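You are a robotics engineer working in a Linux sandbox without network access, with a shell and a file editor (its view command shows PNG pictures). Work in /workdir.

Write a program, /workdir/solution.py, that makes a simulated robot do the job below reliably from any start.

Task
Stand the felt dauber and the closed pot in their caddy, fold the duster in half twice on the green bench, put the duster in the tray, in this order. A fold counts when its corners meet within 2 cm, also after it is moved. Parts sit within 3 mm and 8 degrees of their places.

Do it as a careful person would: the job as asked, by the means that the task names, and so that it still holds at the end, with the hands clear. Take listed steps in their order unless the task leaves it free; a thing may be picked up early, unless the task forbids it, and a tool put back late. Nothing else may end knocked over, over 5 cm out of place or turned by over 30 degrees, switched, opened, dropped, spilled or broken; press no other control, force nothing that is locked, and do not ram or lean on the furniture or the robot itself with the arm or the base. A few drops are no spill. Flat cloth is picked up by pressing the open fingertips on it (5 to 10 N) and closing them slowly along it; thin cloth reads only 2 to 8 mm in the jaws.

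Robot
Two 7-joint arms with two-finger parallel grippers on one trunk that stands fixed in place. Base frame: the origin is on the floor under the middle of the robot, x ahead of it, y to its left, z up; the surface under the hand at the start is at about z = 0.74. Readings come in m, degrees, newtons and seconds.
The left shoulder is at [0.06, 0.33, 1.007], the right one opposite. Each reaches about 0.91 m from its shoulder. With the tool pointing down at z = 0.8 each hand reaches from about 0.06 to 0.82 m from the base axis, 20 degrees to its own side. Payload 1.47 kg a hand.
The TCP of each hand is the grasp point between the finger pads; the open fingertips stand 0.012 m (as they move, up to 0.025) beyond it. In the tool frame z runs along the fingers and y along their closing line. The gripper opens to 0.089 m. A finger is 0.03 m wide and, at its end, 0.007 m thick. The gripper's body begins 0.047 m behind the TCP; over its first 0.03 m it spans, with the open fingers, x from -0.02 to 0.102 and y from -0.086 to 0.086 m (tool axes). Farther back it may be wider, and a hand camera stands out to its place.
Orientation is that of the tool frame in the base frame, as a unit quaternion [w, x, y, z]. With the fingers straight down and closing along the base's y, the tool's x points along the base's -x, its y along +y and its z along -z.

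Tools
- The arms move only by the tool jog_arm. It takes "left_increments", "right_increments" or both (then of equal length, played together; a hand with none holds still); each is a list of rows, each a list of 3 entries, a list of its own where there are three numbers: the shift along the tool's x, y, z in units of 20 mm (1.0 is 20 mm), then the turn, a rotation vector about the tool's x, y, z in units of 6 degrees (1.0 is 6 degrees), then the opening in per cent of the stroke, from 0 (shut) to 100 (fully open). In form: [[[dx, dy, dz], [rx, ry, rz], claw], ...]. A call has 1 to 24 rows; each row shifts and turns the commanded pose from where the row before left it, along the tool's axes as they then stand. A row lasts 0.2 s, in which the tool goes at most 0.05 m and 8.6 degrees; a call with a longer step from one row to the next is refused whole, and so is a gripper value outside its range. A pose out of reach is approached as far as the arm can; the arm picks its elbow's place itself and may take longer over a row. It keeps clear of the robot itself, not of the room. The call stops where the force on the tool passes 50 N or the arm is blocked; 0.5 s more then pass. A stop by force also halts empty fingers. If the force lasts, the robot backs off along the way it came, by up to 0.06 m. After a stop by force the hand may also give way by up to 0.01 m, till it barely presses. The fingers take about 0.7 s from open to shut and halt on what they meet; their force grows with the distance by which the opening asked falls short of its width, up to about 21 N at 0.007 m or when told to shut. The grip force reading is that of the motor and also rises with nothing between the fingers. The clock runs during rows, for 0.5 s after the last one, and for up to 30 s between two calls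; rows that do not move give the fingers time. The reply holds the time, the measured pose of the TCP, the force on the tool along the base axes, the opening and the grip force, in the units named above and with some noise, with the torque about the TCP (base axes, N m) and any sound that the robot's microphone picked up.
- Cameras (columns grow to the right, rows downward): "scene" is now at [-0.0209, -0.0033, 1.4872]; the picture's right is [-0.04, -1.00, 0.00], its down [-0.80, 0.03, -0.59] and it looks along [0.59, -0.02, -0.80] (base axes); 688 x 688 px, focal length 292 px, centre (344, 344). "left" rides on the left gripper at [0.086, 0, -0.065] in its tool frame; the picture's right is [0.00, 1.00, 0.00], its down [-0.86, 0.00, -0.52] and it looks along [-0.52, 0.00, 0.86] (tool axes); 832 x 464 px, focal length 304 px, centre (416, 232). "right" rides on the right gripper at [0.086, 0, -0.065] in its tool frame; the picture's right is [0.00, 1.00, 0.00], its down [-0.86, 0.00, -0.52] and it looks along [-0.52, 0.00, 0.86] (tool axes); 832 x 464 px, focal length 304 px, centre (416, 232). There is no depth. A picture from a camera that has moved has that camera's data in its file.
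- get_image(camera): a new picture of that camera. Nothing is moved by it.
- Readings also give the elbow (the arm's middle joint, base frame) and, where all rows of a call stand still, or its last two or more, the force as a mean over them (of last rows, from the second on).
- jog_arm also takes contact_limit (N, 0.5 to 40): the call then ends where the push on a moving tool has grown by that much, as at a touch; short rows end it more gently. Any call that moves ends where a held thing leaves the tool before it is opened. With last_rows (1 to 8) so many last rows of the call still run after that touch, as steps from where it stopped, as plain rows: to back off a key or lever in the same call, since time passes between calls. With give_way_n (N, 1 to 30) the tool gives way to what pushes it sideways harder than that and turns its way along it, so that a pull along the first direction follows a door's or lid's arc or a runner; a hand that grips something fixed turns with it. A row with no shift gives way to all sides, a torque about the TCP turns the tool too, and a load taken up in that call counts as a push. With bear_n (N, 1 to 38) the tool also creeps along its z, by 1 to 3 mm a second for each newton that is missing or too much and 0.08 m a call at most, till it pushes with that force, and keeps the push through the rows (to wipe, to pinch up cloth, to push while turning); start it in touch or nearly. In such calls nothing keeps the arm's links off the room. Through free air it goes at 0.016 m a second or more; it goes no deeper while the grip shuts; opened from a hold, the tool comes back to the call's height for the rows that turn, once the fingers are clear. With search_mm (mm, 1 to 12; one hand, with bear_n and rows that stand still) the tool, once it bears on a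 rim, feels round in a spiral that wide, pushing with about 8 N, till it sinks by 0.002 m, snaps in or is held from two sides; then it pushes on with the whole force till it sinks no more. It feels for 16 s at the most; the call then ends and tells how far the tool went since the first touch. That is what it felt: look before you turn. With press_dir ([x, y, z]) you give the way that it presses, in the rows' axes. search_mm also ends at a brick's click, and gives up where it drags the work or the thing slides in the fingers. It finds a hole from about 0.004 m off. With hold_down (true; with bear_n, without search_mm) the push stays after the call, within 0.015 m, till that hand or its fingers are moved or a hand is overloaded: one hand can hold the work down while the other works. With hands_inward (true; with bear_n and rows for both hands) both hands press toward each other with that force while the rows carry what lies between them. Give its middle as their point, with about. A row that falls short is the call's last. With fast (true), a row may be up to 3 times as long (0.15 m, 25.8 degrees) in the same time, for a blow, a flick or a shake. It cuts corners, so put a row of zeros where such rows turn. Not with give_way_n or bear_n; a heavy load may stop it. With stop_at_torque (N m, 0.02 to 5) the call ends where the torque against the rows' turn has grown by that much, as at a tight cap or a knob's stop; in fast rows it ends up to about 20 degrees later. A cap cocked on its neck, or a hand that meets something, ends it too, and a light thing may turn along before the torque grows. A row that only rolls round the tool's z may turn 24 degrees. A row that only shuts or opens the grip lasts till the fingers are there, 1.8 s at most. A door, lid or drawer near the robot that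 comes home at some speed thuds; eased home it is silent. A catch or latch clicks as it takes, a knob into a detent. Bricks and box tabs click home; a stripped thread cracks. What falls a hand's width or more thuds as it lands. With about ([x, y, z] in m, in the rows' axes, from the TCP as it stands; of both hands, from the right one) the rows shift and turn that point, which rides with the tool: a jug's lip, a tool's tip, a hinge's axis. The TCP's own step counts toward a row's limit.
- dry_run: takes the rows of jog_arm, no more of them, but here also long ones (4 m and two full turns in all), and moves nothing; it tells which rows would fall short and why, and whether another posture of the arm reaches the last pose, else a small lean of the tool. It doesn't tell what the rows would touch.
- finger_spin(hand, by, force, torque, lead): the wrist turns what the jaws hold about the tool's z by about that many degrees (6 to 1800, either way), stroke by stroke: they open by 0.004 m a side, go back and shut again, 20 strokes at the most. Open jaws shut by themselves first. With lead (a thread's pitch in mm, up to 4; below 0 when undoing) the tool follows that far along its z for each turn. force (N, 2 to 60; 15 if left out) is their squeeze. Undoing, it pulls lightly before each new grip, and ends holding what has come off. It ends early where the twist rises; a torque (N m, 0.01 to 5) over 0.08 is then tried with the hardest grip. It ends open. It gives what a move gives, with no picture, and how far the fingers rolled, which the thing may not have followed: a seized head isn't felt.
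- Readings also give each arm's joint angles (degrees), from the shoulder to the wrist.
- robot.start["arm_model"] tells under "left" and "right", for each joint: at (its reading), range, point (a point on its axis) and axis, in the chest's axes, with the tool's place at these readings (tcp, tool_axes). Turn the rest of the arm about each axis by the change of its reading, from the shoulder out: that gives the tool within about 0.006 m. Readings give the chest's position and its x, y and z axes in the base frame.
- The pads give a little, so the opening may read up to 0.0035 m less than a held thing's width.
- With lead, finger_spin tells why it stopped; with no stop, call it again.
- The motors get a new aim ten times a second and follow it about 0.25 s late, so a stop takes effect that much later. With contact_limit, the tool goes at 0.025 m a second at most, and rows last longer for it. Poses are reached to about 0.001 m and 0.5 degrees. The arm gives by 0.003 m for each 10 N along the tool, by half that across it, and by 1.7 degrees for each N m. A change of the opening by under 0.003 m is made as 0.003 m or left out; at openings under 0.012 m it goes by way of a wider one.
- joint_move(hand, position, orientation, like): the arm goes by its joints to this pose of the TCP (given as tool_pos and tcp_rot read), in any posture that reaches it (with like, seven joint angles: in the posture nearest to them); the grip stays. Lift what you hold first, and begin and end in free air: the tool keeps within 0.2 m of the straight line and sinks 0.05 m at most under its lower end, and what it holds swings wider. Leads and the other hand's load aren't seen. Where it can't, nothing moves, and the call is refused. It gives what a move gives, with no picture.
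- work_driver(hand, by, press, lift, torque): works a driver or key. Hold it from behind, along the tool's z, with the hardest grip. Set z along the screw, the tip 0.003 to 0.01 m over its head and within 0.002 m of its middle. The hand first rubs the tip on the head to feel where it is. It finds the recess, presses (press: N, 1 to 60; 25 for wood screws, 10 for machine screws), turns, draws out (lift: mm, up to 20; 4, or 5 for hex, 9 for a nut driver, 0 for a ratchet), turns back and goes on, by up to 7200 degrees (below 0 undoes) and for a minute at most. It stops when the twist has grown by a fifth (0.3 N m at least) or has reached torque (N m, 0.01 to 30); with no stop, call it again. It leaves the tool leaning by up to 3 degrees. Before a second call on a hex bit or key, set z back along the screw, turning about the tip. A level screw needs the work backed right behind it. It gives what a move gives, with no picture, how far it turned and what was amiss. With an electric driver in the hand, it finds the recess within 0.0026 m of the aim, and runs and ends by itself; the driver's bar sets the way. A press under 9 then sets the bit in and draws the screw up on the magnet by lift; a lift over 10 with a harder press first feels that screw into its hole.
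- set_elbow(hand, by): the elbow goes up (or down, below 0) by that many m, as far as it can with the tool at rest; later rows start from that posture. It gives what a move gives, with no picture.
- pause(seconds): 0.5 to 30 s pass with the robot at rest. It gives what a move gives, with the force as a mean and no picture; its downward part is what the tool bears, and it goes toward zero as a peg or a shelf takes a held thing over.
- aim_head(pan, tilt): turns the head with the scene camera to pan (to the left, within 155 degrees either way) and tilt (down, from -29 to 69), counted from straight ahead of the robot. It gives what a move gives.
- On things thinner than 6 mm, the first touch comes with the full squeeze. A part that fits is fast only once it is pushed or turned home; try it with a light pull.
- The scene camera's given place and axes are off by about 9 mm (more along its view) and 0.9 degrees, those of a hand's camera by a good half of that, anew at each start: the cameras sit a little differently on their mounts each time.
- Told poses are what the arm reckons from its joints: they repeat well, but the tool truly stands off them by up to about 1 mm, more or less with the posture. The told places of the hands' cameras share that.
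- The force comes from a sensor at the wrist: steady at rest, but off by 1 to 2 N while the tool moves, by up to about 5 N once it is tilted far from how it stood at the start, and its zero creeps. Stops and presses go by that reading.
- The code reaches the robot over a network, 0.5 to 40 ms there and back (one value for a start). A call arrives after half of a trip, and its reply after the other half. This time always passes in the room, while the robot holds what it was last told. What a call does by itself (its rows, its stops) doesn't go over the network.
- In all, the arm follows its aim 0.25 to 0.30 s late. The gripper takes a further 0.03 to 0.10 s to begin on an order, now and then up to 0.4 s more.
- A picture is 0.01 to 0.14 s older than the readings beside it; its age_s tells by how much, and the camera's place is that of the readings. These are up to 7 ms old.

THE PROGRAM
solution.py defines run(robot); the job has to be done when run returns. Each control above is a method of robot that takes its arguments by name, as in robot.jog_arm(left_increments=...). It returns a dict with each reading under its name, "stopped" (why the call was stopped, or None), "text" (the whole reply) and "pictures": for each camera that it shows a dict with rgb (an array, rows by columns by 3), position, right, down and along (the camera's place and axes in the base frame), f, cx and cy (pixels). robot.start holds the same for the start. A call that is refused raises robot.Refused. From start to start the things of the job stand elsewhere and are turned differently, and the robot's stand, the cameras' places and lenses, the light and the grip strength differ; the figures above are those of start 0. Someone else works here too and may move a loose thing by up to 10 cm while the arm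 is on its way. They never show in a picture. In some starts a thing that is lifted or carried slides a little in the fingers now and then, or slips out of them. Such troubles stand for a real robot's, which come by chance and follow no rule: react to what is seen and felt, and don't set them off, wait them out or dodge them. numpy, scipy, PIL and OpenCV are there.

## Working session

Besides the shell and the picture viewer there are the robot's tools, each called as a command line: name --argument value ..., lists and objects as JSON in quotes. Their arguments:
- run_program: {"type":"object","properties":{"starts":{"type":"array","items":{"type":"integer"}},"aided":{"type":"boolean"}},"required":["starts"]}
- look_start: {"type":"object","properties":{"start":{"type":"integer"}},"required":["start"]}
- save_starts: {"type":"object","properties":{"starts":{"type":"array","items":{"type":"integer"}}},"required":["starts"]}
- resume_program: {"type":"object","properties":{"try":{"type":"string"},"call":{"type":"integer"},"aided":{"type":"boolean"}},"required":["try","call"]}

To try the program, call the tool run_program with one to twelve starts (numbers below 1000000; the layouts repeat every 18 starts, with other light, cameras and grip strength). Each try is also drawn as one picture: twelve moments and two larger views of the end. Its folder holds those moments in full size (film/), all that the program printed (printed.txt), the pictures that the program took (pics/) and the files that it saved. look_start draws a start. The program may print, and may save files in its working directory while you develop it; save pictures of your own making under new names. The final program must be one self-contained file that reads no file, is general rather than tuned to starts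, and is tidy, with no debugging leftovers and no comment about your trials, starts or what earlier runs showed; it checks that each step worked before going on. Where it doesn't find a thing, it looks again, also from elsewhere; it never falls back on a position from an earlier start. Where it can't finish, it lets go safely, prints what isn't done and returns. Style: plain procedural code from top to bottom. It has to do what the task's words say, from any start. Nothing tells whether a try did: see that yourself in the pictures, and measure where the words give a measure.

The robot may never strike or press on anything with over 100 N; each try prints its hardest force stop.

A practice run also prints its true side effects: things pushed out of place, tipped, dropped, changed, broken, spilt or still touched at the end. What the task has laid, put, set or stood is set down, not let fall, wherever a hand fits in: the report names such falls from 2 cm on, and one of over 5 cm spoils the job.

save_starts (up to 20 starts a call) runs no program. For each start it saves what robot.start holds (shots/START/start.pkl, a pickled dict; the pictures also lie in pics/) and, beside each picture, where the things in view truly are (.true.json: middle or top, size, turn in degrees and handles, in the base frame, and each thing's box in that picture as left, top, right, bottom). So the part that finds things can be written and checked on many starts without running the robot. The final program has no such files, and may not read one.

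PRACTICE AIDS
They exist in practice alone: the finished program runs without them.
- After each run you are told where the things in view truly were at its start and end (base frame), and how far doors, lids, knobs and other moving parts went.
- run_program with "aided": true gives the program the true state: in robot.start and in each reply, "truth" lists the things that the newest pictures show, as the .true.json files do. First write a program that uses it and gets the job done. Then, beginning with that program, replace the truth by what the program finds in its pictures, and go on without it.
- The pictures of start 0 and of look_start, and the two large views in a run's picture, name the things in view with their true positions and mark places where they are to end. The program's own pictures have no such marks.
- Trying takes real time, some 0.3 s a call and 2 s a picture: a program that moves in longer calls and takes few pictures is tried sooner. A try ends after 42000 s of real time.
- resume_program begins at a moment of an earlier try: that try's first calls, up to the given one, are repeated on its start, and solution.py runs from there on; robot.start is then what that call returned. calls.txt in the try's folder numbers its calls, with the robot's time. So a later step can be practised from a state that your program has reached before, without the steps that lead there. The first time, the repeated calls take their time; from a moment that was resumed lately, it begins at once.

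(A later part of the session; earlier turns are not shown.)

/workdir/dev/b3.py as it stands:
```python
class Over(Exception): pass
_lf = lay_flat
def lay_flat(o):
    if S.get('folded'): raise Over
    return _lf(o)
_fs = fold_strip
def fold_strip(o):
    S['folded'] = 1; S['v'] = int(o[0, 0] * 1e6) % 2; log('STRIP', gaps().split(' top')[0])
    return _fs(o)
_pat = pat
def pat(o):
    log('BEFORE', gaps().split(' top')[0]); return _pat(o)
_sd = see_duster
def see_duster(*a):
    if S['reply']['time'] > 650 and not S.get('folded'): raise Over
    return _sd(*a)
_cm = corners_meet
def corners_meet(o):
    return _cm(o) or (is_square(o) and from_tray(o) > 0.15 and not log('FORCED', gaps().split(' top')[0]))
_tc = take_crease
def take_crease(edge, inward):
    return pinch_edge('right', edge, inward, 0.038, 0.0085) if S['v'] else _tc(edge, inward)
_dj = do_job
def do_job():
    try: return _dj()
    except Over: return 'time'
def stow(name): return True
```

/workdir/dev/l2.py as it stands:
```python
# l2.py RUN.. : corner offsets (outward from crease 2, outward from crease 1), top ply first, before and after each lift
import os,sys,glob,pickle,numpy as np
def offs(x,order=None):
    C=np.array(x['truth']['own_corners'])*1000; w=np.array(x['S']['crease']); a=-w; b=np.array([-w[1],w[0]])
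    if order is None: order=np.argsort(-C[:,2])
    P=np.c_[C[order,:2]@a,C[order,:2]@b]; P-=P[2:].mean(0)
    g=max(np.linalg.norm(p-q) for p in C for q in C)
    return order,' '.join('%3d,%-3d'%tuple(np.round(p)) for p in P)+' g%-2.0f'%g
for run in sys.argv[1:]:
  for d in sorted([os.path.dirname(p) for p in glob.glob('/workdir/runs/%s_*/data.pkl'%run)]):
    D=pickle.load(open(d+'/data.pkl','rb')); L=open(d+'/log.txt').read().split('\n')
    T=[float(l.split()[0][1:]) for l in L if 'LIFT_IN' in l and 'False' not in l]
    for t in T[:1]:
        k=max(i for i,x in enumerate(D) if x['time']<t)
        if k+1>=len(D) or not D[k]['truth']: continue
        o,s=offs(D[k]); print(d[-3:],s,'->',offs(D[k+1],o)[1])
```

```bash
cd /workdir; cat src/d_cloth.py
```

```text
# ---------------------------------------------------------------- seeing the duster

EDGE = 0.31   # the duster's side
BLUR = 0.004  # by how much cloth looks wider than it is


def area(outline):
    return np.sum(outline[:, 0] * np.roll(outline[:, 1], -1) - outline[:, 1] * np.roll(outline[:, 0], -1)) / 2


def cover(outline):
    return area(outline) / EDGE ** 2


def mark_out():
    """Finds the middle of the free patch of bench between its left edge and the rigid things."""
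    near, left = S['corner']
    right = others()[:, 1].max() + 0.005
    S['patch'] = np.array([max(near + 0.025, 0.32) + EDGE / 2, min((left + right) / 2, right + 0.19, left - 0.165)])


def trace_duster(view, centre, z):
    """The duster's outline at height z, as points 1 mm apart that run anticlockwise, or None."""
    colour, grid = chart(view, view['colour'], centre, 0.35, z, 0.001)
    (near, left), x, y = S['corner'], grid[..., 0], grid[..., 1]
    green = (x > near + 0.01) & (y < left - 0.01) & (y > others()[:, 1].max() + 0.01)
    yellow = np.where(green, colour[..., 0] - colour[..., 1] > 0.42, colour[..., 1] < -0.33) & (y < left + 0.06)
    yellow = cv2.morphologyEx(yellow.astype(np.uint8), cv2.MORPH_OPEN, np.ones((3, 3), np.uint8))
    contours = [c for c in cv2.findContours(yellow, cv2.RETR_EXTERNAL, cv2.CHAIN_APPROX_NONE)[0] if cv2.contourArea(c) > 5000]
    if not contours:
        return None
    columns, rows = max(contours, key=cv2.contourArea)[:, 0].T
    points = gaussian_filter1d(grid[rows, columns, :2], 1.5, axis=0, mode='wrap')
    run = np.r_[0, np.cumsum(length(np.diff(points, axis=0)))]
    points = np.stack([np.interp(np.arange(0, run[-1], 0.001), run, axis) for axis in points.T], 1)
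    return points if area(points) > 0 else points[::-1]


def see_duster(centre, z=1.12):
    """Looks for the duster, first round centre, till all of it is in view. Its outline, or None."""
    spots = [S['patch'], AT['tray'][:2], AT['caddy'][:2]]
    for _ in range(5):
        hand = 'left' if centre[1] > S['patch'][1] - 0.15 else 'right'
        park(OTHER[hand])
        hover(hand, centre + [0, 0.4 * (z - 0.895)], z, 180 * SIDE[hand] + 90, 100)
        view = S['view'] = look(hand)
        outline = trace_duster(view, centre, BENCH + (0.01 if length(centre - AT['tray'][:2]) < 0.05 else 0.002))
        if outline is None:
            centre, spots, z = spots[0], spots[1:] + spots[:1], 1.12
            continue
        rows = project(view, np.c_[outline, np.full(len(outline), BENCH)])[:, 1]
        if 3 < rows.min() and rows.max() < 320:
            break
        centre, z = (outline.min(0) + outline.max(0)) / 2 + [0, 0.03 if rows.min() <= 3 else -0.03], 1.12
    return outline


def vertices(outline):
    """The outline's sharp points: their numbers, the angles there and the directions that halve them."""
    ahead, behind = (bearing((np.roll(outline, k, 0) - outline).T) for k in (-25, 25))
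    angle = (behind - ahead) % 360
    sharp = np.flatnonzero((angle == minimum_filter1d(angle, 41, mode='wrap')) & (angle < 150))
    return [(i, angle[i], heading(ahead[i] + angle[i] / 2)) for i in sharp]


def cramped(spot):
    return length(others()[:, :2] - spot).min() < 0.035


def by_hand(a, b):
    """Two spots in the order left hand, right hand."""
    return (a, b) if heading(60) @ (a - b) > 0 else (b, a)


def nearer_hand(spot):
    return min(SIDE, key=lambda hand: length(spot - shoulder(hand)[:2]))


def strain(hand, spot, line=None):
    """By how many degrees the hand has to lean to reach a spot on the bench."""
    return length(leaned(hand, pose_of(hand, spot, BENCH + TIP, 0, (0, 0)), line)[4:6])


def best_edge(outline, inward=None):
    """The two vertices, in anticlockwise order, that look most like the ends of one of the duster's edges, or None.

    If a direction is given, the duster has to lie on that side of the edge.
    """
    choices = [(12, None)]
    points = [v for v in vertices(outline) if not cramped(outline[v[0]] + 0.03 * v[2])]
    for a in points:
        for b in points:
            ends, chord = outline[[a[0], b[0]]], outline[b[0]] - outline[a[0]]
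            if 0.17 < length(chord) < EDGE + 0.05 and (inward is None or left_of(unit(chord)) @ inward > 0.8):
                between = np.roll(outline, -a[0], 0)[:(b[0] - a[0]) % len(outline)]
                bulge = abs((between - ends[0]) @ left_of(unit(chord))).max()
                flaw = abs(length(chord) - EDGE) / 0.03 + (abs(a[1] - 92) + abs(b[1] - 92)) / 30 + bulge / 0.02
                flaw += sum(map(strain, SIDE, by_hand(*ends))) / 8 - 0.7 * left_of(unit(chord)) @ S['hem']
                flaw += 1.5 * sum(length(ends - tried).max() < 0.04 for tried in S['in vain'])
                choices.append((flaw, (a, b)))
    return min(choices, key=lambda choice: choice[0])[1]


def sides_of(outline):
    """The middles of the four sides of a duster that lies as a rectangle, anticlockwise, and how far its outline strays from them."""
    box = cv2.boxPoints(cv2.minAreaRect((outline * 1000).astype(np.float32))).astype(float) / 1000
    box = box if area(box) > 0 else box[::-1]
    middles, stray = [], 0
    for a, b in zip(box, np.roll(box, -1, 0)):
        along, inward = (outline - (a + b) / 2) @ unit(b - a), (outline - a) @ left_of(unit(b - a))
        side = (abs(along) < length(b - a) / 2 - 0.02) & (inward < np.ptp(inward) / 2)
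        middles.append((a + b) / 2 + np.median(inward[side]) * left_of(unit(b - a)))
        stray = max(stray, np.ptp(inward[side]))
    return np.array(middles), stray


def side_facing(outline, way):
    """The middle of the side that faces this way, and the direction from there into the duster."""
    middles = sides_of(outline)[0]
    side = np.argmax(middles @ way)
    return middles[side], unit(middles[side - 2] - middles[side])


def lies_as(outline, long, short, slack):
    """True if the outline is a rectangle of about these measures."""
    middles, stray = sides_of(outline)
    measures = np.sort(length(middles[:2] - middles[2:])) - BLUR
    return stray < 2 * slack and (abs(measures - [short, long]) < slack).all()


def is_square(outline):
    """True if the duster lies folded twice, even if its layers have shifted."""
    return outline is not None and lies_as(outline, EDGE / 2 + 0.012, EDGE / 2, 0.018)


def closed_corner(outline):
    """The corner where the two creases meet, and the direction in which it points."""
    outward = -unit(side_facing(outline, S['crease'])[1] + side_facing(outline, -left_of(S['crease']))[1])
    middle = sides_of(outline)[0].mean(0)
    return middle + outward * ((outline - middle) @ outward).max(), outward


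def layer_edges(light):
    """Where a map shows fine lines that are dark toward its first rows, as the edges of layers are."""
    rows, columns = np.mgrid[-12:13, -12:13]
    strongest = 0
    for c, s in heading(np.arange(-75, 76, 10)).T:
        across, along = rows * c + columns * s, columns * c - rows * s
        fine, broad = (across * np.exp(-(across / blur) ** 2 / 2 - (along / 6) ** 2 / 2) / blur ** 3 for blur in (1.2, 4))
        strongest = np.maximum(strongest, cv2.filter2D(light, -1, (fine - broad) / (fine - broad)[across > 0].clip(0).sum()))
    return (strongest > 0.03).astype(np.float32)


def stagger(outline):
    """Looks closely at the open corner of the folded duster. The way from the top layer's corner to the outermost one.

    The top layer ends as far out as a wedge can be pushed from the duster's middle without meeting an edge.
    """
    closed, inward = closed_corner(outline)
    corner = 2 * sides_of(outline)[0].mean(0) - closed
    hand = nearer_hand(corner)
    park(OTHER[hand])
    hover(hand, corner - 0.015 * inward, 0.83, nearest(bearing(inward), 180 * SIDE[hand]), 100, 10 * inward)
    view = look(hand)
    depth, aside = np.mgrid[-0.025:0.065:0.0005, -0.05:0.05:0.0005]
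    spots = corner + depth[..., None] * inward + aside[..., None] * left_of(inward)
    pixels = project(view, np.dstack([spots, np.full(depth.shape, BENCH + (0.011 if from_tray(outline) < 0.15 else 0.006))]))
    edges = layer_edges(cv2.remap(view['colour'][..., 2].astype(np.float32), pixels.astype(np.float32), None, cv2.INTER_LINEAR))
    rows, columns = np.mgrid[0:61, -50:51]
    met = cv2.filter2D(edges, -1, (abs(columns) <= 0.65 * rows).astype(np.float32), anchor=(50, 0), borderType=cv2.BORDER_CONSTANT)
    regions = cv2.connectedComponents((met < 12).astype(np.uint8))[1]
    top = spots[regions == regions[-1, 100]][0] - 0.003 * inward
    tips = outline[np.argmin(outline @ heading(bearing(inward) + np.array([-30, 0, 30])), 0)]
    return max(tips - top, key=length)


def corners_meet(outline):
    """True if the duster lies folded twice with its corners together. A top half that is too long shows in its measures."""
    return is_square(outline) and lies_as(outline, EDGE / 2 + 0.006, EDGE / 2, 0.012) and length(stagger(outline)) < 0.017


def from_tray(outline):
    """How far the duster reaches from the tray's middle toward any of its walls."""
    return abs((outline - AT['tray'][:2]) @ heading(AT['tray'][3] + np.array([0, 90]))).max()


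# ---------------------------------------------------------------- touching the duster

def has_cloth(hand):
    return 0.0008 <= width(hand) < 0.03


def share(gap):
    return gap / STROKE * 100


def tips_at(hand, spot, height, lean=(0, 0), yaw=None, grip=None, line=None):
    """The pose that has the shut fingertips at this height over a spot."""
    pose = pose_of(hand, spot, BENCH + height + TIP, yaw, lean, grip)
    pose[:3] = np.r_[spot, BENCH + height] - TIP * frame(leaned(hand, pose, line))[:, 2]
    return leaned(hand, pose, line)


def level_lean(hand, spot, along):
    """The lean that reaches a spot and keeps fingers level that are apart along a direction; none, if that takes too much."""
    lean = leaned(hand, pose_of(hand, spot, 0.86, 0, (0, 0)), left_of(along))[4:6]
    return lean if length(lean) < 22 else np.zeros(2)


def straddle(hand, spot, along, gap):
    """Brings the fingers over a spot, level with each other and a gap apart along a direction."""
    park(OTHER[hand])
    yaw = nearest(bearing(along) + 90, 180 * SIDE[hand], 180)
    return hover(hand, spot, 0.85, yaw, share(gap), level_lean(hand, spot, along))


def touch(hands):
    """Lowers the fingertips till they touch. Gives the loads that were felt just before."""
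    travel({hand: [pose_of(hand, z=BENCH + 0.055)] for hand in hands}, rest=2)
    idle = [load(hand) for hand in hands]
    for hand in hands:
        move(hand, z=BENCH + 0.008, step=0.005, contact_limit=3)
    return idle


def gather(hands, force):
    """Presses the fingertips on the cloth and shuts them along it."""
    parts = np.r_[1, 1, 1, np.linspace(1, 0, 8), 0, 0]
    play({hand: [pose_of(hand, grip=AIM[hand][6] * part) for part in parts] for hand in hands}, bear_n=force)


def pinch(hands, force=8):
    """Comes down on the cloth and gathers it, again where the fingers stay empty. True if each hand has it."""
    start = {hand: pose_of(hand, z=BENCH + 0.055) for hand in hands}
    for _ in range(2):
        travel({hand: [pose_of(hand, z=BENCH + 0.055), start[hand]] for hand in hands})
        touch(hands)
        gather(hands, force)
        hands = [hand for hand in hands if not has_cloth(hand)]
        if not hands:
            return True
        force = 10
    return False


def pinch_layers(hands, force):
    """Pinches folded cloth, anew where a flat crest props the fingers apart. True if the first hand has the inner layers too."""
    if not pinch(hands, force):
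        return False
    propped = hands
    for _ in range(3):
        travel({hand: [pose_of(hand, z=AIM[hand][2] + 0.004)] for hand in propped}, rest=3)
        propped = [hand for hand in propped if width(hand) > 0.0075]
        if not propped:
            return width(hands[0]) > 0.0024
        travel({hand: [pose_of(hand, grip=share(width(hand) + 0.013))] for hand in propped}, rest=2)
        gather(propped, force)
    return False


def pinch_edge(hand, edge, inward, depth, most):
    """Pins all layers with one finger and pushes their edge up to it with the other.

    A bunch thicker than most lies crosswise and is gripped anew. Gives its first thickness, or None if the hand is empty.
    """
    span, tilt = depth + 0.007, 1.5
    if not straddle(hand, edge + inward * (depth - span / 2), inward, span):
        return None
    roll = AIM[hand][4:6].copy()
    move(hand, lean=roll + tilt * inward)
    idle = touch([hand])[0]
    for _ in range(3):
        play({hand: [pose_of(hand, lean=roll + tilt * inward)] * 5}, bear_n=10)
        force, torque = load(hand) - idle
        uneven = -(torque[:2] @ left_of(inward) + 0.02 * force[:2] @ inward) / max(force[2], 5) / (span + 0.007) - 0.05
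        if abs(uneven) < 0.15:
            break
        tilt += 1.6 * np.clip(uneven, -0.5, 0.5)
    pinned = AIM[hand][:2] + inward * span / 2

    def drawn_to(gaps):
        return {hand: [pose_of(hand, pinned - inward * gap / 2, lean=roll + tilt * span / max(gap, 0.02) * inward, grip=share(gap)) for gap in gaps]}

    play(drawn_to(np.r_[np.linspace(span, 0, 9)[1:], 0, 0]), bear_n=10)
    thickness = width(hand)
    for force in (4, 3):
        if width(hand) > most:
            play(drawn_to([0.02, 0.02]), bear_n=10)
            play(drawn_to([0.012, 0.006, 0, 0, 0]), bear_n=force)
    return thickness if has_cloth(hand) else release([hand])


def brush(hand, pinned, way):
    """Pins the cloth with one finger and strokes it with the other, which opens what is folded back on top."""
    if straddle(hand, pinned + 0.003 * way, way, 0.006):
        touch([hand])
        play({hand: [AIM[hand]] * 4}, bear_n=8)
        start = AIM[hand].copy()
        for gaps in (np.linspace(0.006, 0.084, 14), (0.084, 0.084)):
            if play({hand: [pose_of(hand, start[:2] + (gap / 2 - 0.003) * way, grip=share(gap)) for gap in gaps]}, bear_n=8):
                break
    rise(hand, 0.86)


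def release(hands, opening=30):
    """Opens the fingers where they are and lifts them clear."""
    travel({hand: [pose_of(hand, grip=opening)] for hand in hands}, rest=1)
    for hand in hands:
        rise(hand, 0.86)


def drape(hand, end, way):
    """Lowers cloth that hangs from one hand along a slope, so that it trails behind the hand, and lets go."""
    steps = ((-0.2, AIM[hand][2]), (-0.12, min(AIM[hand][2], 0.92)), (0, BENCH + 0.035))
    for _ in range(2):
        if travel({hand: [leaned(hand, pose_of(hand, end + s * way, z, lean=(0, 0))) for s, z in steps]}, 0.025) or not has_cloth(hand):
            break
    release([hand])
    S['hem'] = np.zeros(2)


def abandon():
    """After a grip is lost: lays down on the patch what a hand still holds."""
    keeper = next((hand for hand in SIDE if has_cloth(hand) and AIM[hand][2] > 0.8), None)
    release([hand for hand in SIDE if hand != keeper])
    if keeper:
        park(OTHER[keeper])
        drape(keeper, S['patch'] - [0.11, 0], heading(180))


def pair_turn():
    return nearest(bearing(AIM['left'] - AIM['right']), 60)


def hover_pair(a, b, opening):
    """Brings the hands over two spots, with their fingers closing across the line between them. True if they got there."""
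    a, b = by_hand(a, b)
    turn = nearest(bearing(a - b), 60)
    leans = [level_lean(hand, spot, heading(turn + 90)) for hand, spot in zip(SIDE, (a, b))]
    return (hover('left', a, 0.85, turn + 180, opening, leans[0]) and hover('right', b - [0, 0.15], 0.85, turn - 180, opening)
            and hover('right', b, 0.85, AIM['right'][3], lean=leans[1]))


def carry_pair(steps, span=None, step=0.025, lean=(0, 0), **options):
    """Moves both hands as one through steps of (middle, z, turn, opening); a z of None keeps the height. True if they got through."""
    span, now = span or length((AIM['left'] - AIM['right'])[:2]), pair_turn()
    return travel({hand: [leaned(hand, pose_of(hand, middle + side * span / 2 * heading(turn), z, AIM[hand][3] + turn - now, lean, grip))
                          for middle, z, turn, grip in steps] for hand, side in SIDE.items()}, step, **options)


def lift_pair(first, spot, z):
    """Lifts the cloth to the first height, then on to z over a spot, with the hands side by side."""
    middle, turn = (AIM['left'] + AIM['right'])[:2] / 2, pair_turn()
    steps = [(middle + t * (spot - middle), first + (z - first) * min(1.5 * t, 1), turn + t * (90 - turn), 0) for t in np.linspace(0, 1, 7)]
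    return carry_pair(steps + steps[-1:] * 3) and all(map(has_cloth, SIDE))


def stretch():
    """Draws the hands apart till the cloth between them is taut. The span to go on with, or None if a hand has lost it."""
    travel({hand: [pose_of(hand, (AIM[hand][0], S['patch'][1] + side * 0.2))] for hand, side in SIDE.items()}, 0.005, contact_limit=2.5)
    return length((pos('left') - pos('right'))[:2]) - 0.007 if all(map(has_cloth, SIDE)) else None


# ---------------------------------------------------------------- spreading the duster

def shake_out(outline):
    """Lifts the duster by a single layer, so that it falls open, and lays it on the patch."""
    points = sorted(vertices(outline), key=lambda v: v[1])
    spots = [outline[i] + (0.03 if angle < 70 else 0.055) * halving for i, angle, halving in points]
    spots = sorted([spot for spot in spots if not cramped(spot)] or [outline.mean(0)],
                   key=lambda spot: sum(length(spot - tried).min() < 0.03 for tried in S['in vain']))[:3]
    for spot in spots:
        S['in vain'].append(np.array([spot]))
        hand = nearer_hand(spot)
        if straddle(hand, spot, left_of(unit(spot - shoulder(hand)[:2])), 0.04) and pinch([hand], 6) and (width(hand) < 0.005 or spot is spots[-1]):
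            rise(hand, 1.15)
            return drape(hand, S['patch'] - [0.11, 0], heading(180))
        release([hand])


def spread(outline, a, b, top_only, over):
    """Takes the duster by two vertices, stretches it in the air and draws it down on the patch, turned over if that is asked.

    The edge that was held lands pointing forward, with a pleat behind it.
    """
    inward = left_of(unit(outline[b[0]] - outline[a[0]]))
    deep, opening, force = (0.013, 45, 6) if top_only else (0.005, 55, 8) if cover(outline) < 0.5 else (0.026, 45, 8)
    if not (hover_pair(*[outline[i] + 0.029 * halving + deep * inward for i, _, halving in (a, b)], opening) and pinch(SIDE, force)):
        return release(SIDE)
    way = heading(0 if (inward @ left_of(heading(pair_turn())) > 0) != over else 180)
    end = np.array([0.615 if way[0] > 0 else np.clip(S['corner'][0] + 0.15, 0.44, 0.48), S['patch'][1]])
    span = lift_pair(0.82, end - 0.26 * way, 1.06) and stretch()
    slope, landing = ([(end + s * way, z, 90, 0) for s, z in steps] for steps in (
        ((-0.27, 1.04), (-0.24, 0.99), (-0.12, 0.895)), ((-0.01, 0.815), (0.008, 0.81), (0, 0.774))))
    if not (span and carry_pair(slope, span) and carry_pair(landing, span, 0.018, 25 * way)):
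        return abandon()
    for _ in range(2):
        if carry_pair([(end + s * way, z, 90, 25) for s, z in ((0, 0.775), (0, 0.775), (0, 0.775), (-0.025, 0.825))], span, 0.02, 25 * way):
            break
    release(SIDE, 25)
    S['hem'] = way


def tug(outline, way):
    """Slides the duster by the very edge that faces this way, which draws out pleats, and a hem under the opposite edge."""
    middle, inward = side_facing(outline, way)
    along, depth = (outline - middle) @ left_of(inward), (outline - middle) @ inward
    spots = [middle + aside * left_of(inward) + (0.005 + depth[(abs(along - aside) < 0.012) & (depth < 0.1)].max(initial=-0.02)) * inward
             for aside in (-0.1, 0.1)]
    middle = np.mean(spots, 0)
    end = np.array([np.clip(middle[0] + 0.13 * way[0], max(S['corner'][0] + 0.015, 0.3), 0.76), S['patch'][1]])
    if (end - middle) @ way > 0.02 and hover_pair(*spots, 0):
        touch(SIDE)
        carry_pair([(middle, None, pair_turn(), 0)] * 2 + [(end, None, 90, 0)], step=0.018, bear_n=3)
        release(SIDE, 0)


# ---------------------------------------------------------------- folding the duster

def fold_sheet(outline):
    """Lifts the flat duster along a middle line, so that the halves hang together, and lays it down as a strip."""
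    middles = sides_of(outline)[0]
    lines = [by_hand(a + 0.018 * unit(b - a), b + 0.018 * unit(a - b)) for a, b in zip(middles[:2], middles[2:])]
    for line in sorted(lines, key=lambda ends: sum(map(strain, SIDE, ends)) - 6 * abs(unit(ends[0] - ends[1])[0])):
        if hover_pair(*line, 50):
            break
        park('right')
    else:
        return
    if not pinch(SIDE):
        return release(SIDE)
    way = heading(180)
    end = S['patch'] + 0.14 * way
    span = lift_pair(0.925, end - 0.28 * way, 0.925) and stretch()
    slope = ((-0.27, 0.905), (-0.17, 0.88), (-0.12, 0.85), (-0.06, 0.8), (-0.02, 0.775), (0, 0.772))
    if not (span and carry_pair([(end + s * way, z, 90, 0) for s, z in slope], span, 0.02)):
        return abandon()
    for _ in range(2):
        if carry_pair([(end + s * way, z, 90, 20) for s, z in ((0, 0.772), (0, 0.776), (0.04, 0.782), (0.04, 0.86))], step=0.02):
            break
    S['hem'] = np.zeros(2)


def fold_strip(outline):
    """Takes both layers at the strip's right end and carries them over in an arc to its left end."""
    middles = sides_of(outline)[0]
    start, goal = sorted(middles[np.argmax(length(middles[:2] - middles[2:]))::2], key=lambda middle: middle[1])
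    way, depth = unit(goal - start), 0.042
    S['crease'] = -way
    thickness = pinch_edge('left', start, way, depth, 0.0078)
    if not thickness:
        return
    doubled = 0.0055 < thickness < 0.0078
    radius = (length(goal - start) - (0.004 if doubled else 0.013)) / 2 - depth
    way = unit(way - 0.018 * left_of(way))
    arc = [(radius * (1 - np.cos(a)), radius * np.sin(a), np.interp(a, [1.05, 2.6], [0, 30]), 0) for a in np.radians(np.r_[15:151:15, 162, 172])]
    off = [(2 * radius, 0.014, 30, 25)] * 3 + [(2 * radius + 0.025, 0.053, 30, 25), (2 * radius + 0.025, 0.078, 0, 25)]
    arc, off = ([tips_at('left', start + (depth + s) * way, height + 0.002, -lean * way, grip=grip) for s, height, lean, grip in steps] for steps in (arc, off))
    if travel({'left': arc}, 0.02) and not travel({'left': off}, 0.02):
        travel({'left': off[2:]}, 0.02)
    release(['left'])


def pat(outline):
    """Brushes the open side of the folded duster, which the grip has bent up, outward and presses it down."""
    edge, inward = side_facing(outline, -S['crease'])
    for aside in (0, 0.055):
        spot = edge + aside * left_of(inward)
        if straddle('left', spot + 0.075 * inward, left_of(inward), 0):
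            travel({'left': [tips_at('left', spot + s * inward, height) for s, height in ((0.075, 0.018), (0.02, 0.012))]}, 0.015)
            move('left', z=BENCH + 0.008, step=0.005, contact_limit=3)
            play({'left': [AIM['left']] * 6}, bear_n=15)
    rise('left', 0.86)


def ears(outline):
    """The corners of the open duster that are turned in: where each belongs and the direction in which it should point."""
    middles = sides_of(outline)[0]
    corners = middles + np.roll(middles, 1, 0) - middles.mean(0)
    ways = [unit(corner - middles.mean(0)) for corner in corners]
    return [(corner, way) for corner, way in zip(corners, ways) if ((outline - corner) @ way).max() < -0.012]


def is_flat(outline):
    return cover(outline) > 0.975 and lies_as(outline, EDGE, EDGE, 0.011) and not ears(outline)


def lay_flat(outline):
    """Works on the duster till it lies flat and open. Its outline, or None.

    A corner that stays tucked under is brought to the top by turning the duster over, and is brushed out there.
    """
    S['hem'], S['in vain'], tugs, fails, stuck = np.zeros(2), [], 0, 0, 0
    for _ in range(70):
        if outline is None or is_flat(outline):
            return outline
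        before, edge = outline, best_edge(outline)
        nearly = not tugs and cover(outline) > 0.9
        stuck += nearly
        if tugs and cover(outline) > (0.74 if tugs == 3 else 0.84):
            tug(outline, S['hem'] if tugs % 2 else -S['hem'])
            outline, tugs = see_duster(S['patch']), tugs - 1
        elif nearly and stuck % 4 == 3:
            for corner, way in ears(outline):
                brush(nearer_hand(corner), corner - 0.095 * way, way)
            outline = see_duster(S['patch'])
        elif edge and fails < 3 and from_tray(outline) > 0.14:
            spread(outline, *edge, top_only=fails > 0 and cover(outline) < 0.6, over=nearly and stuck % 4 == 2)
            outline, tugs = see_duster(S['patch']), 3 * S['hem'].any()
            if outline is not None:
                fails = fails + 1 if cover(outline) < min(cover(before) + 0.1, 0.74) else 0
                if length(outline.mean(0) - before.mean(0)) < 0.02:
                    S['in vain'].append(before[[edge[0][0], edge[1][0]]])
        else:
            shake_out(outline)
            outline, tugs, fails = see_duster(S['patch']), 0, 0
    return None


def fold_duster():
    """Spreads the duster and folds it twice, starting over where a step has gone wrong. Its outline when folded, or None."""
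    outline = see_duster(S['patch'])
    for _ in range(12):
        outline = lay_flat(outline)
        if outline is None:
            break
        fold_sheet(outline)
        outline = see_duster(S['patch'])
        if outline is not None and lies_as(outline, EDGE, EDGE / 2, 0.008):
            fold_strip(outline)
            outline = see_duster(S['patch'] + [-0.06, 0.08], 0.97)
            if is_square(outline):
                pat(outline)
                outline = see_duster(outline.mean(0), 0.97)
            if corners_meet(outline):
                return outline
    return None


# ---------------------------------------------------------------- the duster into the tray

def way_in():
    """Of the ways across the tray to the right and toward the robot, the one for which the hand has to lean less."""
    ways = [heading(nearest(AT['tray'][3], wanted, 90)) for wanted in (-90, 180)]
    return min(ways, key=lambda way: round(length(tips_at('right', AT['tray'][:2] - 0.15 * way, 0.21, line=way)[4:6])))


def room_at_crease(outline):
    """True if a finger fits between the last crease and the tray's wall."""
    return not 0.086 < from_tray(side_facing(outline, S['crease'])[0]) < 0.135


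def take_crease(edge, inward):
    return straddle('right', edge + 0.016 * inward, inward, 0.036) and pinch_layers(['right'], 4)


def lift_in(outline):
    """Takes the folded duster by its last crease, lets it hang, and lays it across the tray. True if it was let go there."""
    edge, inward = side_facing(outline, S['crease'])
    way = way_in()
    if not take_crease(edge, inward):
        release(['right'])
        return False
    spot = AIM['right'][:2].copy()
    yaw = AIM['right'][3] + nearest(bearing(way) - bearing(-inward), 0)
    up = [tips_at('right', spot + s * inward, height, line=inward) for s, height in ((0.03, 0.05), (0.09, 0.13), (0.1, 0.22))]
    steps = ((-0.15, 0.21), (-0.15, 0.165), (-0.1, 0.155), (-0.045, 0.13), (0, 0.09), (0.035, 0.05), (0.056, 0.02), (0.061, 0.012))
    over, *down = [tips_at('right', AT['tray'][:2] + s * way, height, yaw=yaw, line=way) for s, height in steps]
    if not (travel({'right': up + [over]}, 0.02, rest=3) and travel({'right': down}, 0.015)):
        abandon()
        return False
    S['crease'] = way
    release(['right'], 20)
    return True


def see_in_tray():
    """Looks at the duster in the tray and finds the tray anew. The duster's outline, or None."""
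    outline = see_duster(AT['tray'][:2], 0.97)
    tray = find(S['view'], 'tray', AT['tray'], 0.05)
    if tray is None:
        survey(['tray'])
    else:
        AT['tray'] = tray
    return outline


def lay_in_tray(outline):
    """Lays the folded duster into the tray, again if it misses. True if it is seen to lie there with its corners together."""
    for _ in range(3):
        outline = see_in_tray() if lift_in(outline) else see_duster(outline.mean(0), 0.97)
        if not corners_meet(outline):
            break
        if from_tray(outline) < 0.1:
            return True
        if not room_at_crease(outline):
            break
    return False
```

```bash
cd /workdir; python3 dev/l2.py 163 | cut -c1-200; cat dev/b3.py; cat dev/tl.py | head -40; grep -n -A4 "F1\|fold_sheet" runs/163_start255/printed.txt | head -30 | cut -c1-200
```

```text
250  -8,-2   -4,-6    4,2    -4,-2  g13 -> -25,6    -5,0     5,-2   -5,2   g31
251   0,-6   -6,-2    0,-2    0,2   g10 -> -75,134 -51,117 -19,-76  19,76  g218
253   2,0     0,0    -6,-2    6,2   g14 -> -20,10    1,3    -2,-1    2,1   g25
254 -19,16   -7,-35 -11,12   11,-12 g52 ->   2,0    10,-7   -2,3     2,-3  g16
257  -2,6     0,7     3,0    -3,0   g8  ->  -5,-2   -3,-2   -8,5     8,-5  g24
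259  -4,4    -2,4     0,-1    0,1   g7  -> -58,116  39,50  -32,92   32,-92 g226
_lf = lay_flat
def lay_flat(o):
    if S.get('folded'): raise Over
    return _lf(o)
_fs = fold_strip
def fold_strip(o):
    S['folded'] = 1; S['v'] = int(o[0, 0] * 1e6) % 2; log('STRIP', gaps().split(' top')[0])
    return _fs(o)
_pat = pat
def pat(o):
    log('BEFORE', gaps().split(' top')[0]); return _pat(o)
_sd = see_duster
def see_duster(*a):
    if S['reply']['time'] > 650 and not S.get('folded'): raise Over
    return _sd(*a)
_cm = corners_meet
def corners_meet(o):
    return _cm(o) or (is_square(o) and from_tray(o) > 0.15 and not log('FORCED', gaps().split(' top')[0]))
_tc = take_crease
def take_crease(edge, inward):
    return pinch_edge('right', edge, inward, 0.038, 0.0085) if S['v'] else _tc(edge, inward)
_dj = do_job
def do_job():
    try: return _dj()
    except Over: return 'time'
def stow(name): return True
# tl.py RUN START:k,k-k ... chosen tiles of dbg.jpg
import sys,cv2,numpy as np
T=[]
for a in sys.argv[2:]:
    s,ks=a.split(':'); im=cv2.imread('/workdir/runs/%s_start%s/dbg.jpg'%(sys.argv[1],s))
    for part in ks.split(','):
        r=[int(v) for v in part.split('-')]
        for k in range(r[0],r[-1]+1):
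            t=im[k//6*300:k//6*300+300,k%6*300:k%6*300+300].copy()
            if t.shape[0]==300 and t.any(): t=cv2.convertScaleAbs(t,alpha=1.25); cv2.putText(t,'%s:%d'%(s,k),(4,294),0,0.55,(0,255,255),1); T.append(t)
T+=[T[0]*0]*(-len(T)%6)
cv2.imwrite('/workdir/dev/v.jpg',np.vstack([np.hstack(T[i:i+6]) for i in range(0,len(T),6)]))
```

```bash
cd /workdir; cat src/z_dev.py src/e_main.py; ls dev | tr '\n' ' '
```

```text
# ================= development hooks
import functools, builtins, traceback, time
LOG = open('log.txt', 'w')
def log(*a): builtins.print('t%.0f' % S['reply']['time'] if 'reply' in S else '', *a, file=LOG, flush=True)
TN = {'dauber': 'felt dauber', 'lying dauber': 'felt dauber', 'pot': 'turned pot', 'lid': 'turned lid'}
TRUE = {}
def _upd(r):
    t = r.get('truth')
    if isinstance(t, dict): t = t.get('things', t)
    for x in t or []: TRUE[x['name']] = x
def mm(v): return '(' + ' '.join('%.0f' % (1000 * x) for x in v) + ')'
def tpos(name):
    t = TRUE.get(TN.get(name, name))
    return None if t is None else np.array((t.get('centre') or t['top'])[:2])
def tstate(name):
    t = TRUE.get(TN.get(name, name))
    return '' if t is None or 'foot_top_z' not in t else '%s foot %.1f tilt %s' % (mm(t['centre'][:2]), t['foot_top_z'][0] * 1000, t['tilt'])
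def gaps():
    t = TRUE.get('duster')
    if t is None: return ''
    C = np.array(t['own_corners']); d = lambda i, j: np.linalg.norm(C[i] - C[j]) * 1000
    g = sorted([d(0, 1), d(2, 3), d(0, 3), d(1, 2), d(0, 2), d(1, 3)])
    return 'gap %s top %.0f ' % ('%.0f' % g[-1] if g[-1] < 100 else '%.0f,%.0f' % tuple(g[:2]), t['top_z'] * 1000 - 740) + ''.join(mm(c - [0, 0, 0.74]) for c in C)
class Spy:
    def __init__(self, r): self.r = r; self.start = r.start; self.Refused = r.Refused; _upd(r.start)
    def __getattr__(self, k):
        f = getattr(self.r, k)
        def g(**kw):
            try: r = f(**kw)
            except self.Refused as e: log('  REFUSED', k, str(e)[:150]); raise
            _upd(r)
            if kw.get('bear_n') == 10 and len(kw.get('left_increments') or kw['right_increments']) == 10: S['wlog'] = min(r['left_grip_width'], r['right_grip_width'])
            if k == 'get_image': S['pic'] = r['pictures'][kw['camera']]
            if r.get('stopped') and 'as much as was asked' not in r['stopped']: log('  STOP', k, r['stopped'][:160])
            if 'out of reach' in r.get('text', ''): log('  SHORT', [l[-90:] for l in r['text'].split('\n') if 'out of reach' in l][:1], {h: AIM[h].round(2).tolist() for h in SIDE if h + '_increments' in kw})
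            if 'search_mm' in kw: log('  SEARCH from', [mm(pos(h)) for h in SIDE if h + '_increments' in kw])
            return r
        return g
def hook(name, after):
    if name not in globals(): return
    f = globals()[name]
    @functools.wraps(f)
    def g(*a, **k):
        r = f(*a, **k)
        try: after(r, *a, **k)
        except Exception: log('hook', name, traceback.format_exc()[-300:])
        return r
    globals()[name] = g
def _find(r, view, name, *a, **k):
    t = tpos(name)
    log(' find', name, None if r is None else '%s %.0f sc%.2f err%s' % (mm(r[:2]), r[3], match(view, name, r), mm(r[:2] - t) if t is not None else ''), tstate(name) if r is None or (t is not None and length(r[:2] - t) > 0.004) else '')
hook('find', _find)
hook('swing', lambda r, h, p: r or log('  NOSWING', h, p.round(2).tolist()))
for _n in ('pick', 'carry', 'insert', 'seated'):
    hook(_n, lambda r, h, name, *a, _n=_n: log(_n, h, name, r, mm(pos(h)), 'w%.1f' % (width(h) * 1000), 'F', np.round(S['reply'][h + '_force']).tolist(), tstate(name)))
hook('stow', lambda r, name: log('STOW', name, r))
hook('find_bench', lambda r, v: log('bench', mm(r), mm(np.array(TRUE['green bench']['top'][:2]) + [-0.34, 0.64]) if 'green bench' in TRUE else ''))
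import pickle
DBG = []; DATA = []
def tile(im, tag):
    cv2.putText(im, str(tag), (4, 16), 0, 0.5, (255, 255, 255), 1)
    DBG.append(im)
    r = DBG + [np.zeros_like(im)] * (-len(DBG) % 6)
    cv2.imwrite('dbg.jpg', np.vstack([np.hstack(r[k:k + 6]) for k in range(0, len(r), 6)]))
def _trace(r, view, centre, z):
    if r is None: return log(' trace None')
    c = (r.min(0) + r.max(0)) / 2; half = 0.2 if np.ptp(r, axis=0).max() > 0.22 else 0.125; cell = half / 150
    im = np.ascontiguousarray(chart(view, S['pic']['rgb'], c, half, z, cell)[0][:300, :300][::-1, ::-1, ::-1])
    px = lambda p: tuple(int(round(v)) for v in (299 - (p[:2] - c + half) / cell)[::-1])
    t = TRUE.get('duster')
    for k, q in enumerate(np.array(t['own_corners']) if t else []):
        cv2.circle(im, px(q), 2, (255, 0, 0), 1); cv2.putText(im, str(k), px(q), 0, 0.45, (255, 60, 60), 1)
    S.setdefault('in vain', []); S.setdefault('hem', np.zeros(2)); e = best_edge(r)
    if e: cv2.line(im, px(r[e[0][0]]), px(r[e[1][0]]), (0, 0, 255), 1)
    m, stray = sides_of(r)
    txt = 'A%.2f %.0fx%.0f s%.0f' % (area(r) / EDGE ** 2, *(1000 * np.sort(length(m[:2] - m[2:]))), 1000 * stray)
    S['k'] = len(DATA); tile(im, 't%.0f ' % S['reply']['time'] + txt); log('T', txt, gaps() if area(r) < 0.06 and stray < 0.04 else '')
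    DATA.append(dict(view={k: view[k] for k in ('at', 'axes')}, rgb=S['pic']['rgb'], outline=r, truth=t, time=S['reply']['time'], green={h: S[h + ' green'] for h in SIDE}, AT=dict(AT), corner=S['corner'], AIM=dict(AIM), S={k: v for k, v in S.items() if k not in ('robot', 'reply', 'pic', 'view')}))
    pickle.dump(DATA, open('data.pkl', 'wb'))
hook('trace_duster', _trace)
def state(): return ' | '.join('%s w%.1f' % (mm(pos(h)), width(h) * 1000) for h in SIDE)
hook('pinch_edge', lambda r, h, *a: log('EDGE%.0f' % (1000 * a[2]), '%.1f>%.1f' % (1000 * (r or 0), 1000 * width(h))))
hook('pinch', lambda r, hands, *a: log(' pinch', r, [round(1000 * width(h), 1) for h in hands]))
for _n in ('lift_pair', 'hover_pair', 'straddle', 'abandon', 'drape'):
    hook(_n, lambda r, *a, _n=_n, **k: r or log(' ' + _n, r, state()))
def mark(tag): log('   ', tag, gaps().split('top')[-1])
hook('stretch', lambda r: log('  span', r and round(r * 1000), [round(width(h) * 1000, 1) for h in SIDE]))
for _n in ('spread', 'tug', 'shake_out', 'fold_sheet', 'fold_strip', 'pat', 'comb', 'centre_up', 'lift_in', 'lay_in_tray', 'do_job'):
    hook(_n, lambda r, *a, _n=_n, **k: log(_n.upper(), '' if r is None else r, gaps().split(' top')[0] if _n in ('comb',) else k.get('over') and 'OVER' or ''))
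CL = []
def _stag(r, o):
    log('STAG %.0f' % (1000 * length(r)), mm([-r @ -left_of(S['crease']), -r @ S['crease']]), gaps().split(' top')[0])
    hand = 'left' if AIM['left'][2] < AIM['right'][2] else 'right'
    CL.append(dict(hand=hand, view=S['lastview'], rgb=S['pic']['rgb'], outline=o, truth=TRUE.get('duster'), crease=S['crease'], green={h: S[h + ' green'] for h in SIDE}, AT=dict(AT), old=r, time=S['reply']['time']))
    pickle.dump(CL, open('close.pkl', 'wb'))
hook('stagger', _stag)
hook('look', lambda r, h: S.update(lastview={k: r[k] for k in ('at', 'axes')}))
hook('mark_out', lambda r: log('patch', mm(S['patch']), mm(S['corner'])))
_run = run
def run(robot):
    try: _run(Spy(robot))
    except Exception: log(traceback.format_exc()); raise
hook('pinch_layers', lambda r, hands, f: log('HELD' if r else 'UNDO', *['%.1f' % (1000 * width(h)) for h in hands]))
hook('gather', lambda r, hands, f: log(' gather', *['%s%.1f' % (h[0], 1000 * width(h)) for h in hands]))


# ---------------------------------------------------------------- the job

def begin(robot):
    S.update(robot=robot, reply=robot.start, model=robot.start['arm_model'], chest=np.array(robot.start['chest position']))
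    AT.clear()
    for hand, side in SIDE.items():
        picture = robot.start['pictures'][hand]['rgb']
        S[hand + ' mount'], S[hand + ' green'] = find_mount(picture), bench_colour(picture)
        yaw = bearing(pos(hand) - shoulder(hand)) + side * (robot.start[hand + '_joint angles'][6] + 170)
        AIM[hand] = np.array([0, 0, 0, yaw, 0, 0, 100.])
        AIM[hand] = measured(hand)


def do_job():
    """Does the steps in their order. Gives what is not done, or None."""
    hover('left', (0.42, 0.42), 1.08, 270)
    S['corner'] = find_bench(look('left'))
    if not survey(['caddy', 'dauber', 'pot', 'lid', 'tray']):
        return 'nothing is put away, since the caddy, the tray or one of the parts was not found'
    for name in ('dauber', 'pot', 'lid'):
        if not stow(name):
            return f'the {name} is not in its place, and the steps after that are left'
    for _ in range(10):
        survey(['tray'])
        mark_out()
        outline = fold_duster()
        if outline is None:
            return 'the duster is not folded and not in the tray'
        if lay_in_tray(outline):
            return next((f'the {name} has left its place' for name in ('dauber', 'lid') if not stow(name)), None)
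    return 'the duster does not lie folded in the tray'


def set_down(hand):
    """Lowers what the hand still holds till it bears, and lets go."""
    AIM[hand] = measured(hand)
    if 0.0008 < width(hand) < 0.06 and S['reply'][hand + '_grip_force'] > 3:
        move(hand, z=BENCH + TIP + 0.005, grip=0, step=0.005, contact_limit=4)
    release([hand], 100)


def run(robot):
    begin(robot)
    try:
        left_over = do_job()
    except robot.Refused as refusal:
        left_over = f'the job was broken off, since the robot refused a move ({refusal})'
        for hand in SIDE:
            set_down(hand)
    for hand in SIDE:
        park(hand)
    print(f'Not done: {left_over}.' if left_over else 'Done.')
b1.py b2.py b3.py b4.py b5.py base.py base_old.py cal1.py cal2.py cal3.py cal4.py cal5.py col1.py common.py cr.py cu.py cv.py dbg.py dd.py dr.py dr2.py dust0.png dust1.png e1.py e10.py e11.py e12.py e13.py e14.py e15.py e16.py e17.py e18.py e19.py e2.py e20.py e21.py e3.py e4.py e5.py e6.py e7.py e8.py e9.py ed.py eh.py em.py em2.py f1.py f2.py f3.py fc.py fz.py geo1.py geo2.py l.sh l2.py lay.py lg.sh ln.py ln2.py ls.py mk.sh model.py mont.py motion.py o2.py of.py off.py rep.py resume.py rs.sh scenes0.png scenes1.png sight.py sj.py sm.sh sn.py sq1.py sq2.py sq3.py sq4.py sq5.py t1.py t2.py t3.py t4.py t5.py t6.py t7.py t8.py t9.py tidy.py tl.py tm.py tr.py two.sh v.jpg v.png v1.jpg v2.jpg x1.py x10.py x11.py x12.py x13.py x14.py x15.py x16.py x17.py x18.py x19.py x2.py x20.py x21.py x22.py x23.py x24.py x25.py x26.py x26b.py x27.py x28.py x29.py x3.py x30.py x31.py x32.py x33.py x34.py x35.py x36.py x37.py x38.py x39.py x4.py x40.py x41.py x42.py x43.py x44.py x45.py x46.py x47.py x48.py x49.py x5.py x50.py x51.py x52.py x53.py x54.py x55.py x56.py x57.py x58.py x59.py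 x6.py x60.py x61.py x62.py x63.py x7.py x8.py x9.py xb.py xc.py xs.py xw.py xx.py y1.py 
```

```bash
cd /workdir; for s in 255 256 258; do echo == $s; grep -B5 -A1 "FOLD_SHEET" runs/163_start$s/log.txt | cut -c1-170; done; for s in 255 256 258; do awk '/ T A/{n++} /FOLD_SHEET/{printf "%d ", n}' runs/163_start$s/log.txt; echo; done
```

```text
== 255
t302  lift_pair False (710 255 829) w1.9 | (434 282 829) w0.0
t305   SHORT ['arm can: row 5 (row 5: the arm would meet the other arm; short by 0.017 m and 1.0 degrees)'] {'right': [0.43, 0.28, 1.06, -185.63, 13.59, 12.41, 30.0]}
t307   SHORT ['arm can: row 1 (row 1: the arm would meet the other arm; short by 0.026 m and 1.0 degrees)'] {'right': [0.43, 0.28, 1.06, -185.44, 13.63, 12.11, 30.0]}
t321  drape None (365 253 859) w27.4 | (420 -560 1060) w88.4
t321  abandon None (365 253 859) w27.4 | (420 -560 1060) w88.4
t321 FOLD_SHEET  
t328 T A0.34 124x229 s145 
== 256
t176 TUG  
t190 T A0.99 307x313 s9 
t216  gather l4.8 r2.0
t216  pinch True [4.8, 2.0]
t224   span 279 [2.0, 2.0]
t231 FOLD_SHEET  
t240 T A0.52 158x314 s80 
--
t445 TUG  
t462 T A1.00 308x314 s12 
t486  gather l5.2 r2.0
t486  pinch True [5.2, 2.0]
t491   span 279 [2.0, 2.0]
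t499 FOLD_SHEET  
t510 T A0.53 160x315 s81 
== 258
t276 TUG  
t292 T A1.00 309x312 s10 
t315  gather l1.9 r1.9
t315  pinch True [1.9, 1.9]
t322   span 282 [1.9, 1.9]
t329 FOLD_SHEET  
t339 T A0.53 158x322 s9 gap 16,32 top 17 (522 -31 3)(511 271 3)(529 297 1)(529 -17 5)
6 
5 11 
7 
```

```bash
cd /workdir/dev; for f in x5[0-9].py x6[0-3].py; do echo "--$f: $(head -3 $f | cut -c1-170 | tr '\n' '|')"; done; cat rs.sh; cat xs.py
```

```text
--x50.py: def hover_close(a, b, opening, tilt):|    line = unit(a - b); turn = nearest(bearing(line), 0)|    return (hover('left', a + [0, 0.12], 0.87, turn + 180, opening, -tilt * line) and hover('right', b - [0, 0.15], 0.87, turn, opening, tilt * line)|
--x51.py: def hover_close(a, b, opening, tilt):|    line = unit(a - b); turn = nearest(bearing(line), 0)|    return (hover('left', a + [0, 0.12], 0.87, turn + 180, opening, -tilt * line) and hover('right', b - [0, 0.15], 0.87, turn, opening, tilt * line)|
--x52.py: def rel():|    C=np.array(TRUE['duster']['own_corners'])[:,:2]-AT['tray'][:2]|    return ''.join(mm([c@way_in(),c@left_of(way_in())]) for c in C)|
--x53.py: P=dict(tilt=8,far=0.02,near=0.02,opening=55,force=8,depth=0.038,up=0,shift=0,lift=1,rows=8); P.update(V)|def cs(): return np.array(TRUE['duster']['own_corners'])*1000|def sq(): B=cs(); return gaps().split(' top')[0]+' '+''.join('(%d %d)'%tuple(np.round([-(B[i]-B.mean(0))[:2]@-left_of(S['crease'])*1,-(B[i]-B.mean(0))[:2]@S['crease']])) |
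--x54.py: P=dict(tilt=8,far=0.02,near=0.02,opening=55,force=8,depth=0.038,up=0,shift=0,lift=1,rows=8); P.update(V)|def cs(): return np.array(TRUE['duster']['own_corners'])*1000|def sq(): B=cs(); return gaps().split(' top')[0]+' '+''.join('(%d %d)'%tuple(np.round([-(B[i]-B.mean(0))[:2]@-left_of(S['crease'])*1,-(B[i]-B.mean(0))[:2]@S['crease']])) |
--x55.py: P=dict(tilt=8,tiltr=8,far=0.02,near=0.02,opening=55,force=8,shift=0,slant=0,sq=0,rows=8,lean=0,step=0.02); P.update(V)|def cs(): return np.array(TRUE['duster']['own_corners'])*1000|def sq(): B=cs(); return gaps().split(' top')[0]+' '+''.join('(%d %d)'%tuple(np.round((B[i]-B.mean(0))[:2])) for i in S['order'])|
--x56.py: P=dict(depth=0.038,out=0.004,f3=5,sq=0,pin=1); P.update(V)|def cs(): return np.array(TRUE['duster']['own_corners'])*1000|def sq(): B=cs(); return gaps().split(' top')[0]+' '+''.join('(%d %d)'%tuple(np.round((B[i]-B.mean(0))[:2])) for i in S['order'])|
--x57.py: P=dict(tilt=8,far=0.026,near=0.02,opening=68,force=8,shift=0,wide=0,lean=0,pics=1,slope=((-0.24, 0.16), (-0.235, 0.148), (-0.16, 0.12), (-0.1,0.072),(-0.06, 0.04), (-0.02|def cs(): return np.array(TRUE['duster']['own_corners'])*1000|def sq(): B=cs(); return gaps().split(' top')[0]+' '+''.join('(%d %d)'%tuple(np.round((B[i]-B.mean(0))[:2])) for i in S['order'])|
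--x58.py: P=dict(tilt=8,far=0.026,near=0.02,opening=68,force=8,rows=8); P.update(V)|def cs(): return np.array(TRUE['duster']['own_corners'])*1000|def hg(): B=cs(); return ''.join('(%d %d %d)'%(*(B[i,:2]-1000*pos('left')[:2]),B[i,2]-740) for i in S['order'])+' w %.1f %.1f'%(1000*width('left'),1000*width('right'))+' |
--x59.py: globals().update(V)|def cs(): return np.array(TRUE['duster']['own_corners'])*1000|def sq(): B=cs(); return gaps().split(' top')[0]+' '+''.join('(%d %d)'%tuple(np.round((B[i]-B.mean(0))[:2])) for i in S['order'])|
--x60.py: P=dict(d=0.02,gap=0.04,F=4,way=-45,n=2); P.update(V)|def cs(): return np.array(TRUE['duster']['own_corners'])*1000|def hg(): B=cs(); return ''.join('(%d %d %d)'%tuple(b-1000*pos('right')) for b in B)+' w %.1f'%(1000*width('right'))|
--x61.py: P=dict(l=0.034,gap=0.04,F=4,pin=1,n=3,tilt=0); P.update(V)|def cs(): return np.array(TRUE['duster']['own_corners'])*1000|def hg(): B=cs(); return ''.join('(%d %d %d)'%tuple(b-1000*pos('right')) for b in B)+' w %.1f'%(1000*width('right'))|
--x62.py: P=dict(l=0.034,gap=0.036,F=4,n=3,up=0.028,back=0.018,op=20,low=0.003); P.update(V)|def cs(): return np.array(TRUE['duster']['own_corners'])*1000|def hg(): B=cs(); return ''.join('(%d %d %d)'%tuple(b-1000*pos('right')) for b in B)+' w %.1f'%(1000*width('right'))|
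--x63.py: P=dict(l=0.034,gap=0.04,F=4,pin=1,n=3,tilt=0); P.update(V)|def cs(): return np.array(TRUE['duster']['own_corners'])*1000|def hg(): B=cs(); return ''.join('(%d %d %d)'%tuple(b-1000*pos('right')) for b in B)+' w %.1f'%(1000*width('right'))|
#!/bin/sh
# rs.sh RUN K experiment 'assignments'
cd /workdir/dev; (echo "$4"; cat xs.py $3) > xx.py; python3 resume.py $1 $2 xx.py
SN=[]
def snap(hand,tag):
    p=S['robot'].get_image(camera=hand)['pictures'][hand]['rgb']
    im=cv2.convertScaleAbs(cv2.resize(np.ascontiguousarray(p[134:464,191:641,::-1]),(375,275)),alpha=1.4); cv2.putText(im,tag+' w%.1f'%(1000*width(hand)),(4,16),0,0.55,(255,255,255),1); SN.append(im)
    r=SN+[im*0]*(-len(SN)%4); cv2.imwrite('snap.jpg',np.vstack([np.hstack(r[k:k+4]) for k in range(0,len(r),4)]))
    log('  ',tag,'z%.1f'%(pos(hand)[2]*1000-765),'w%.1f'%(1000*width(hand)),load(hand).round(2).tolist(),gaps().split(' top')[0])
def zoom(hand,tag):
    p=S['robot'].get_image(camera=hand)['pictures'][hand]['rgb']
    im=cv2.convertScaleAbs(cv2.resize(np.ascontiguousarray(p[205:315,341:491,::-1]),(375,275),interpolation=cv2.INTER_CUBIC),alpha=1.7); cv2.putText(im,tag+' w%.1f'%(1000*width(hand)),(4,16),0,0.55,(255,255,255),1); SN.append(im)
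    r=SN+[im*0]*(-len(SN)%4); cv2.imwrite('snap.jpg',np.vstack([np.hstack(r[k:k+4]) for k in range(0,len(r),4)]))
```

```bash
cd /workdir/dev; python3 tl.py 163 256:4-5,10-11 258:6-7 251:5-8 254:9-10; for s in 256; do tail -25 ../runs/163_start$s/log.txt | cut -c1-150; done
```

```text
t412 TUG  
t424 T A0.93 294x303 s158 
t445 TUG  
t462 T A1.00 308x314 s12 
t486  gather l5.2 r2.0
t486  pinch True [5.2, 2.0]
t491   span 279 [2.0, 2.0]
t499 FOLD_SHEET  
t510 T A0.53 160x315 s81 
t532  gather l4.4 r2.0
t532  pinch True [4.4, 2.0]
t540   span 277 [2.0, 2.0]
t551 SPREAD  
t561 T A0.57 172x316 s87 
t584  gather l3.6 r4.4
t584  pinch True [3.6, 4.4]
t590   span 262 [2.0, 2.0]
t601 SPREAD  
t611 T A0.84 252x318 s101 
t632 TUG  
t649 T A0.84 255x316 s8 
t668  gather l2.0 r2.0
t668  pinch True [2.0, 2.0]
t674   span 276 [2.0, 2.0]
t685 SPREAD  
```

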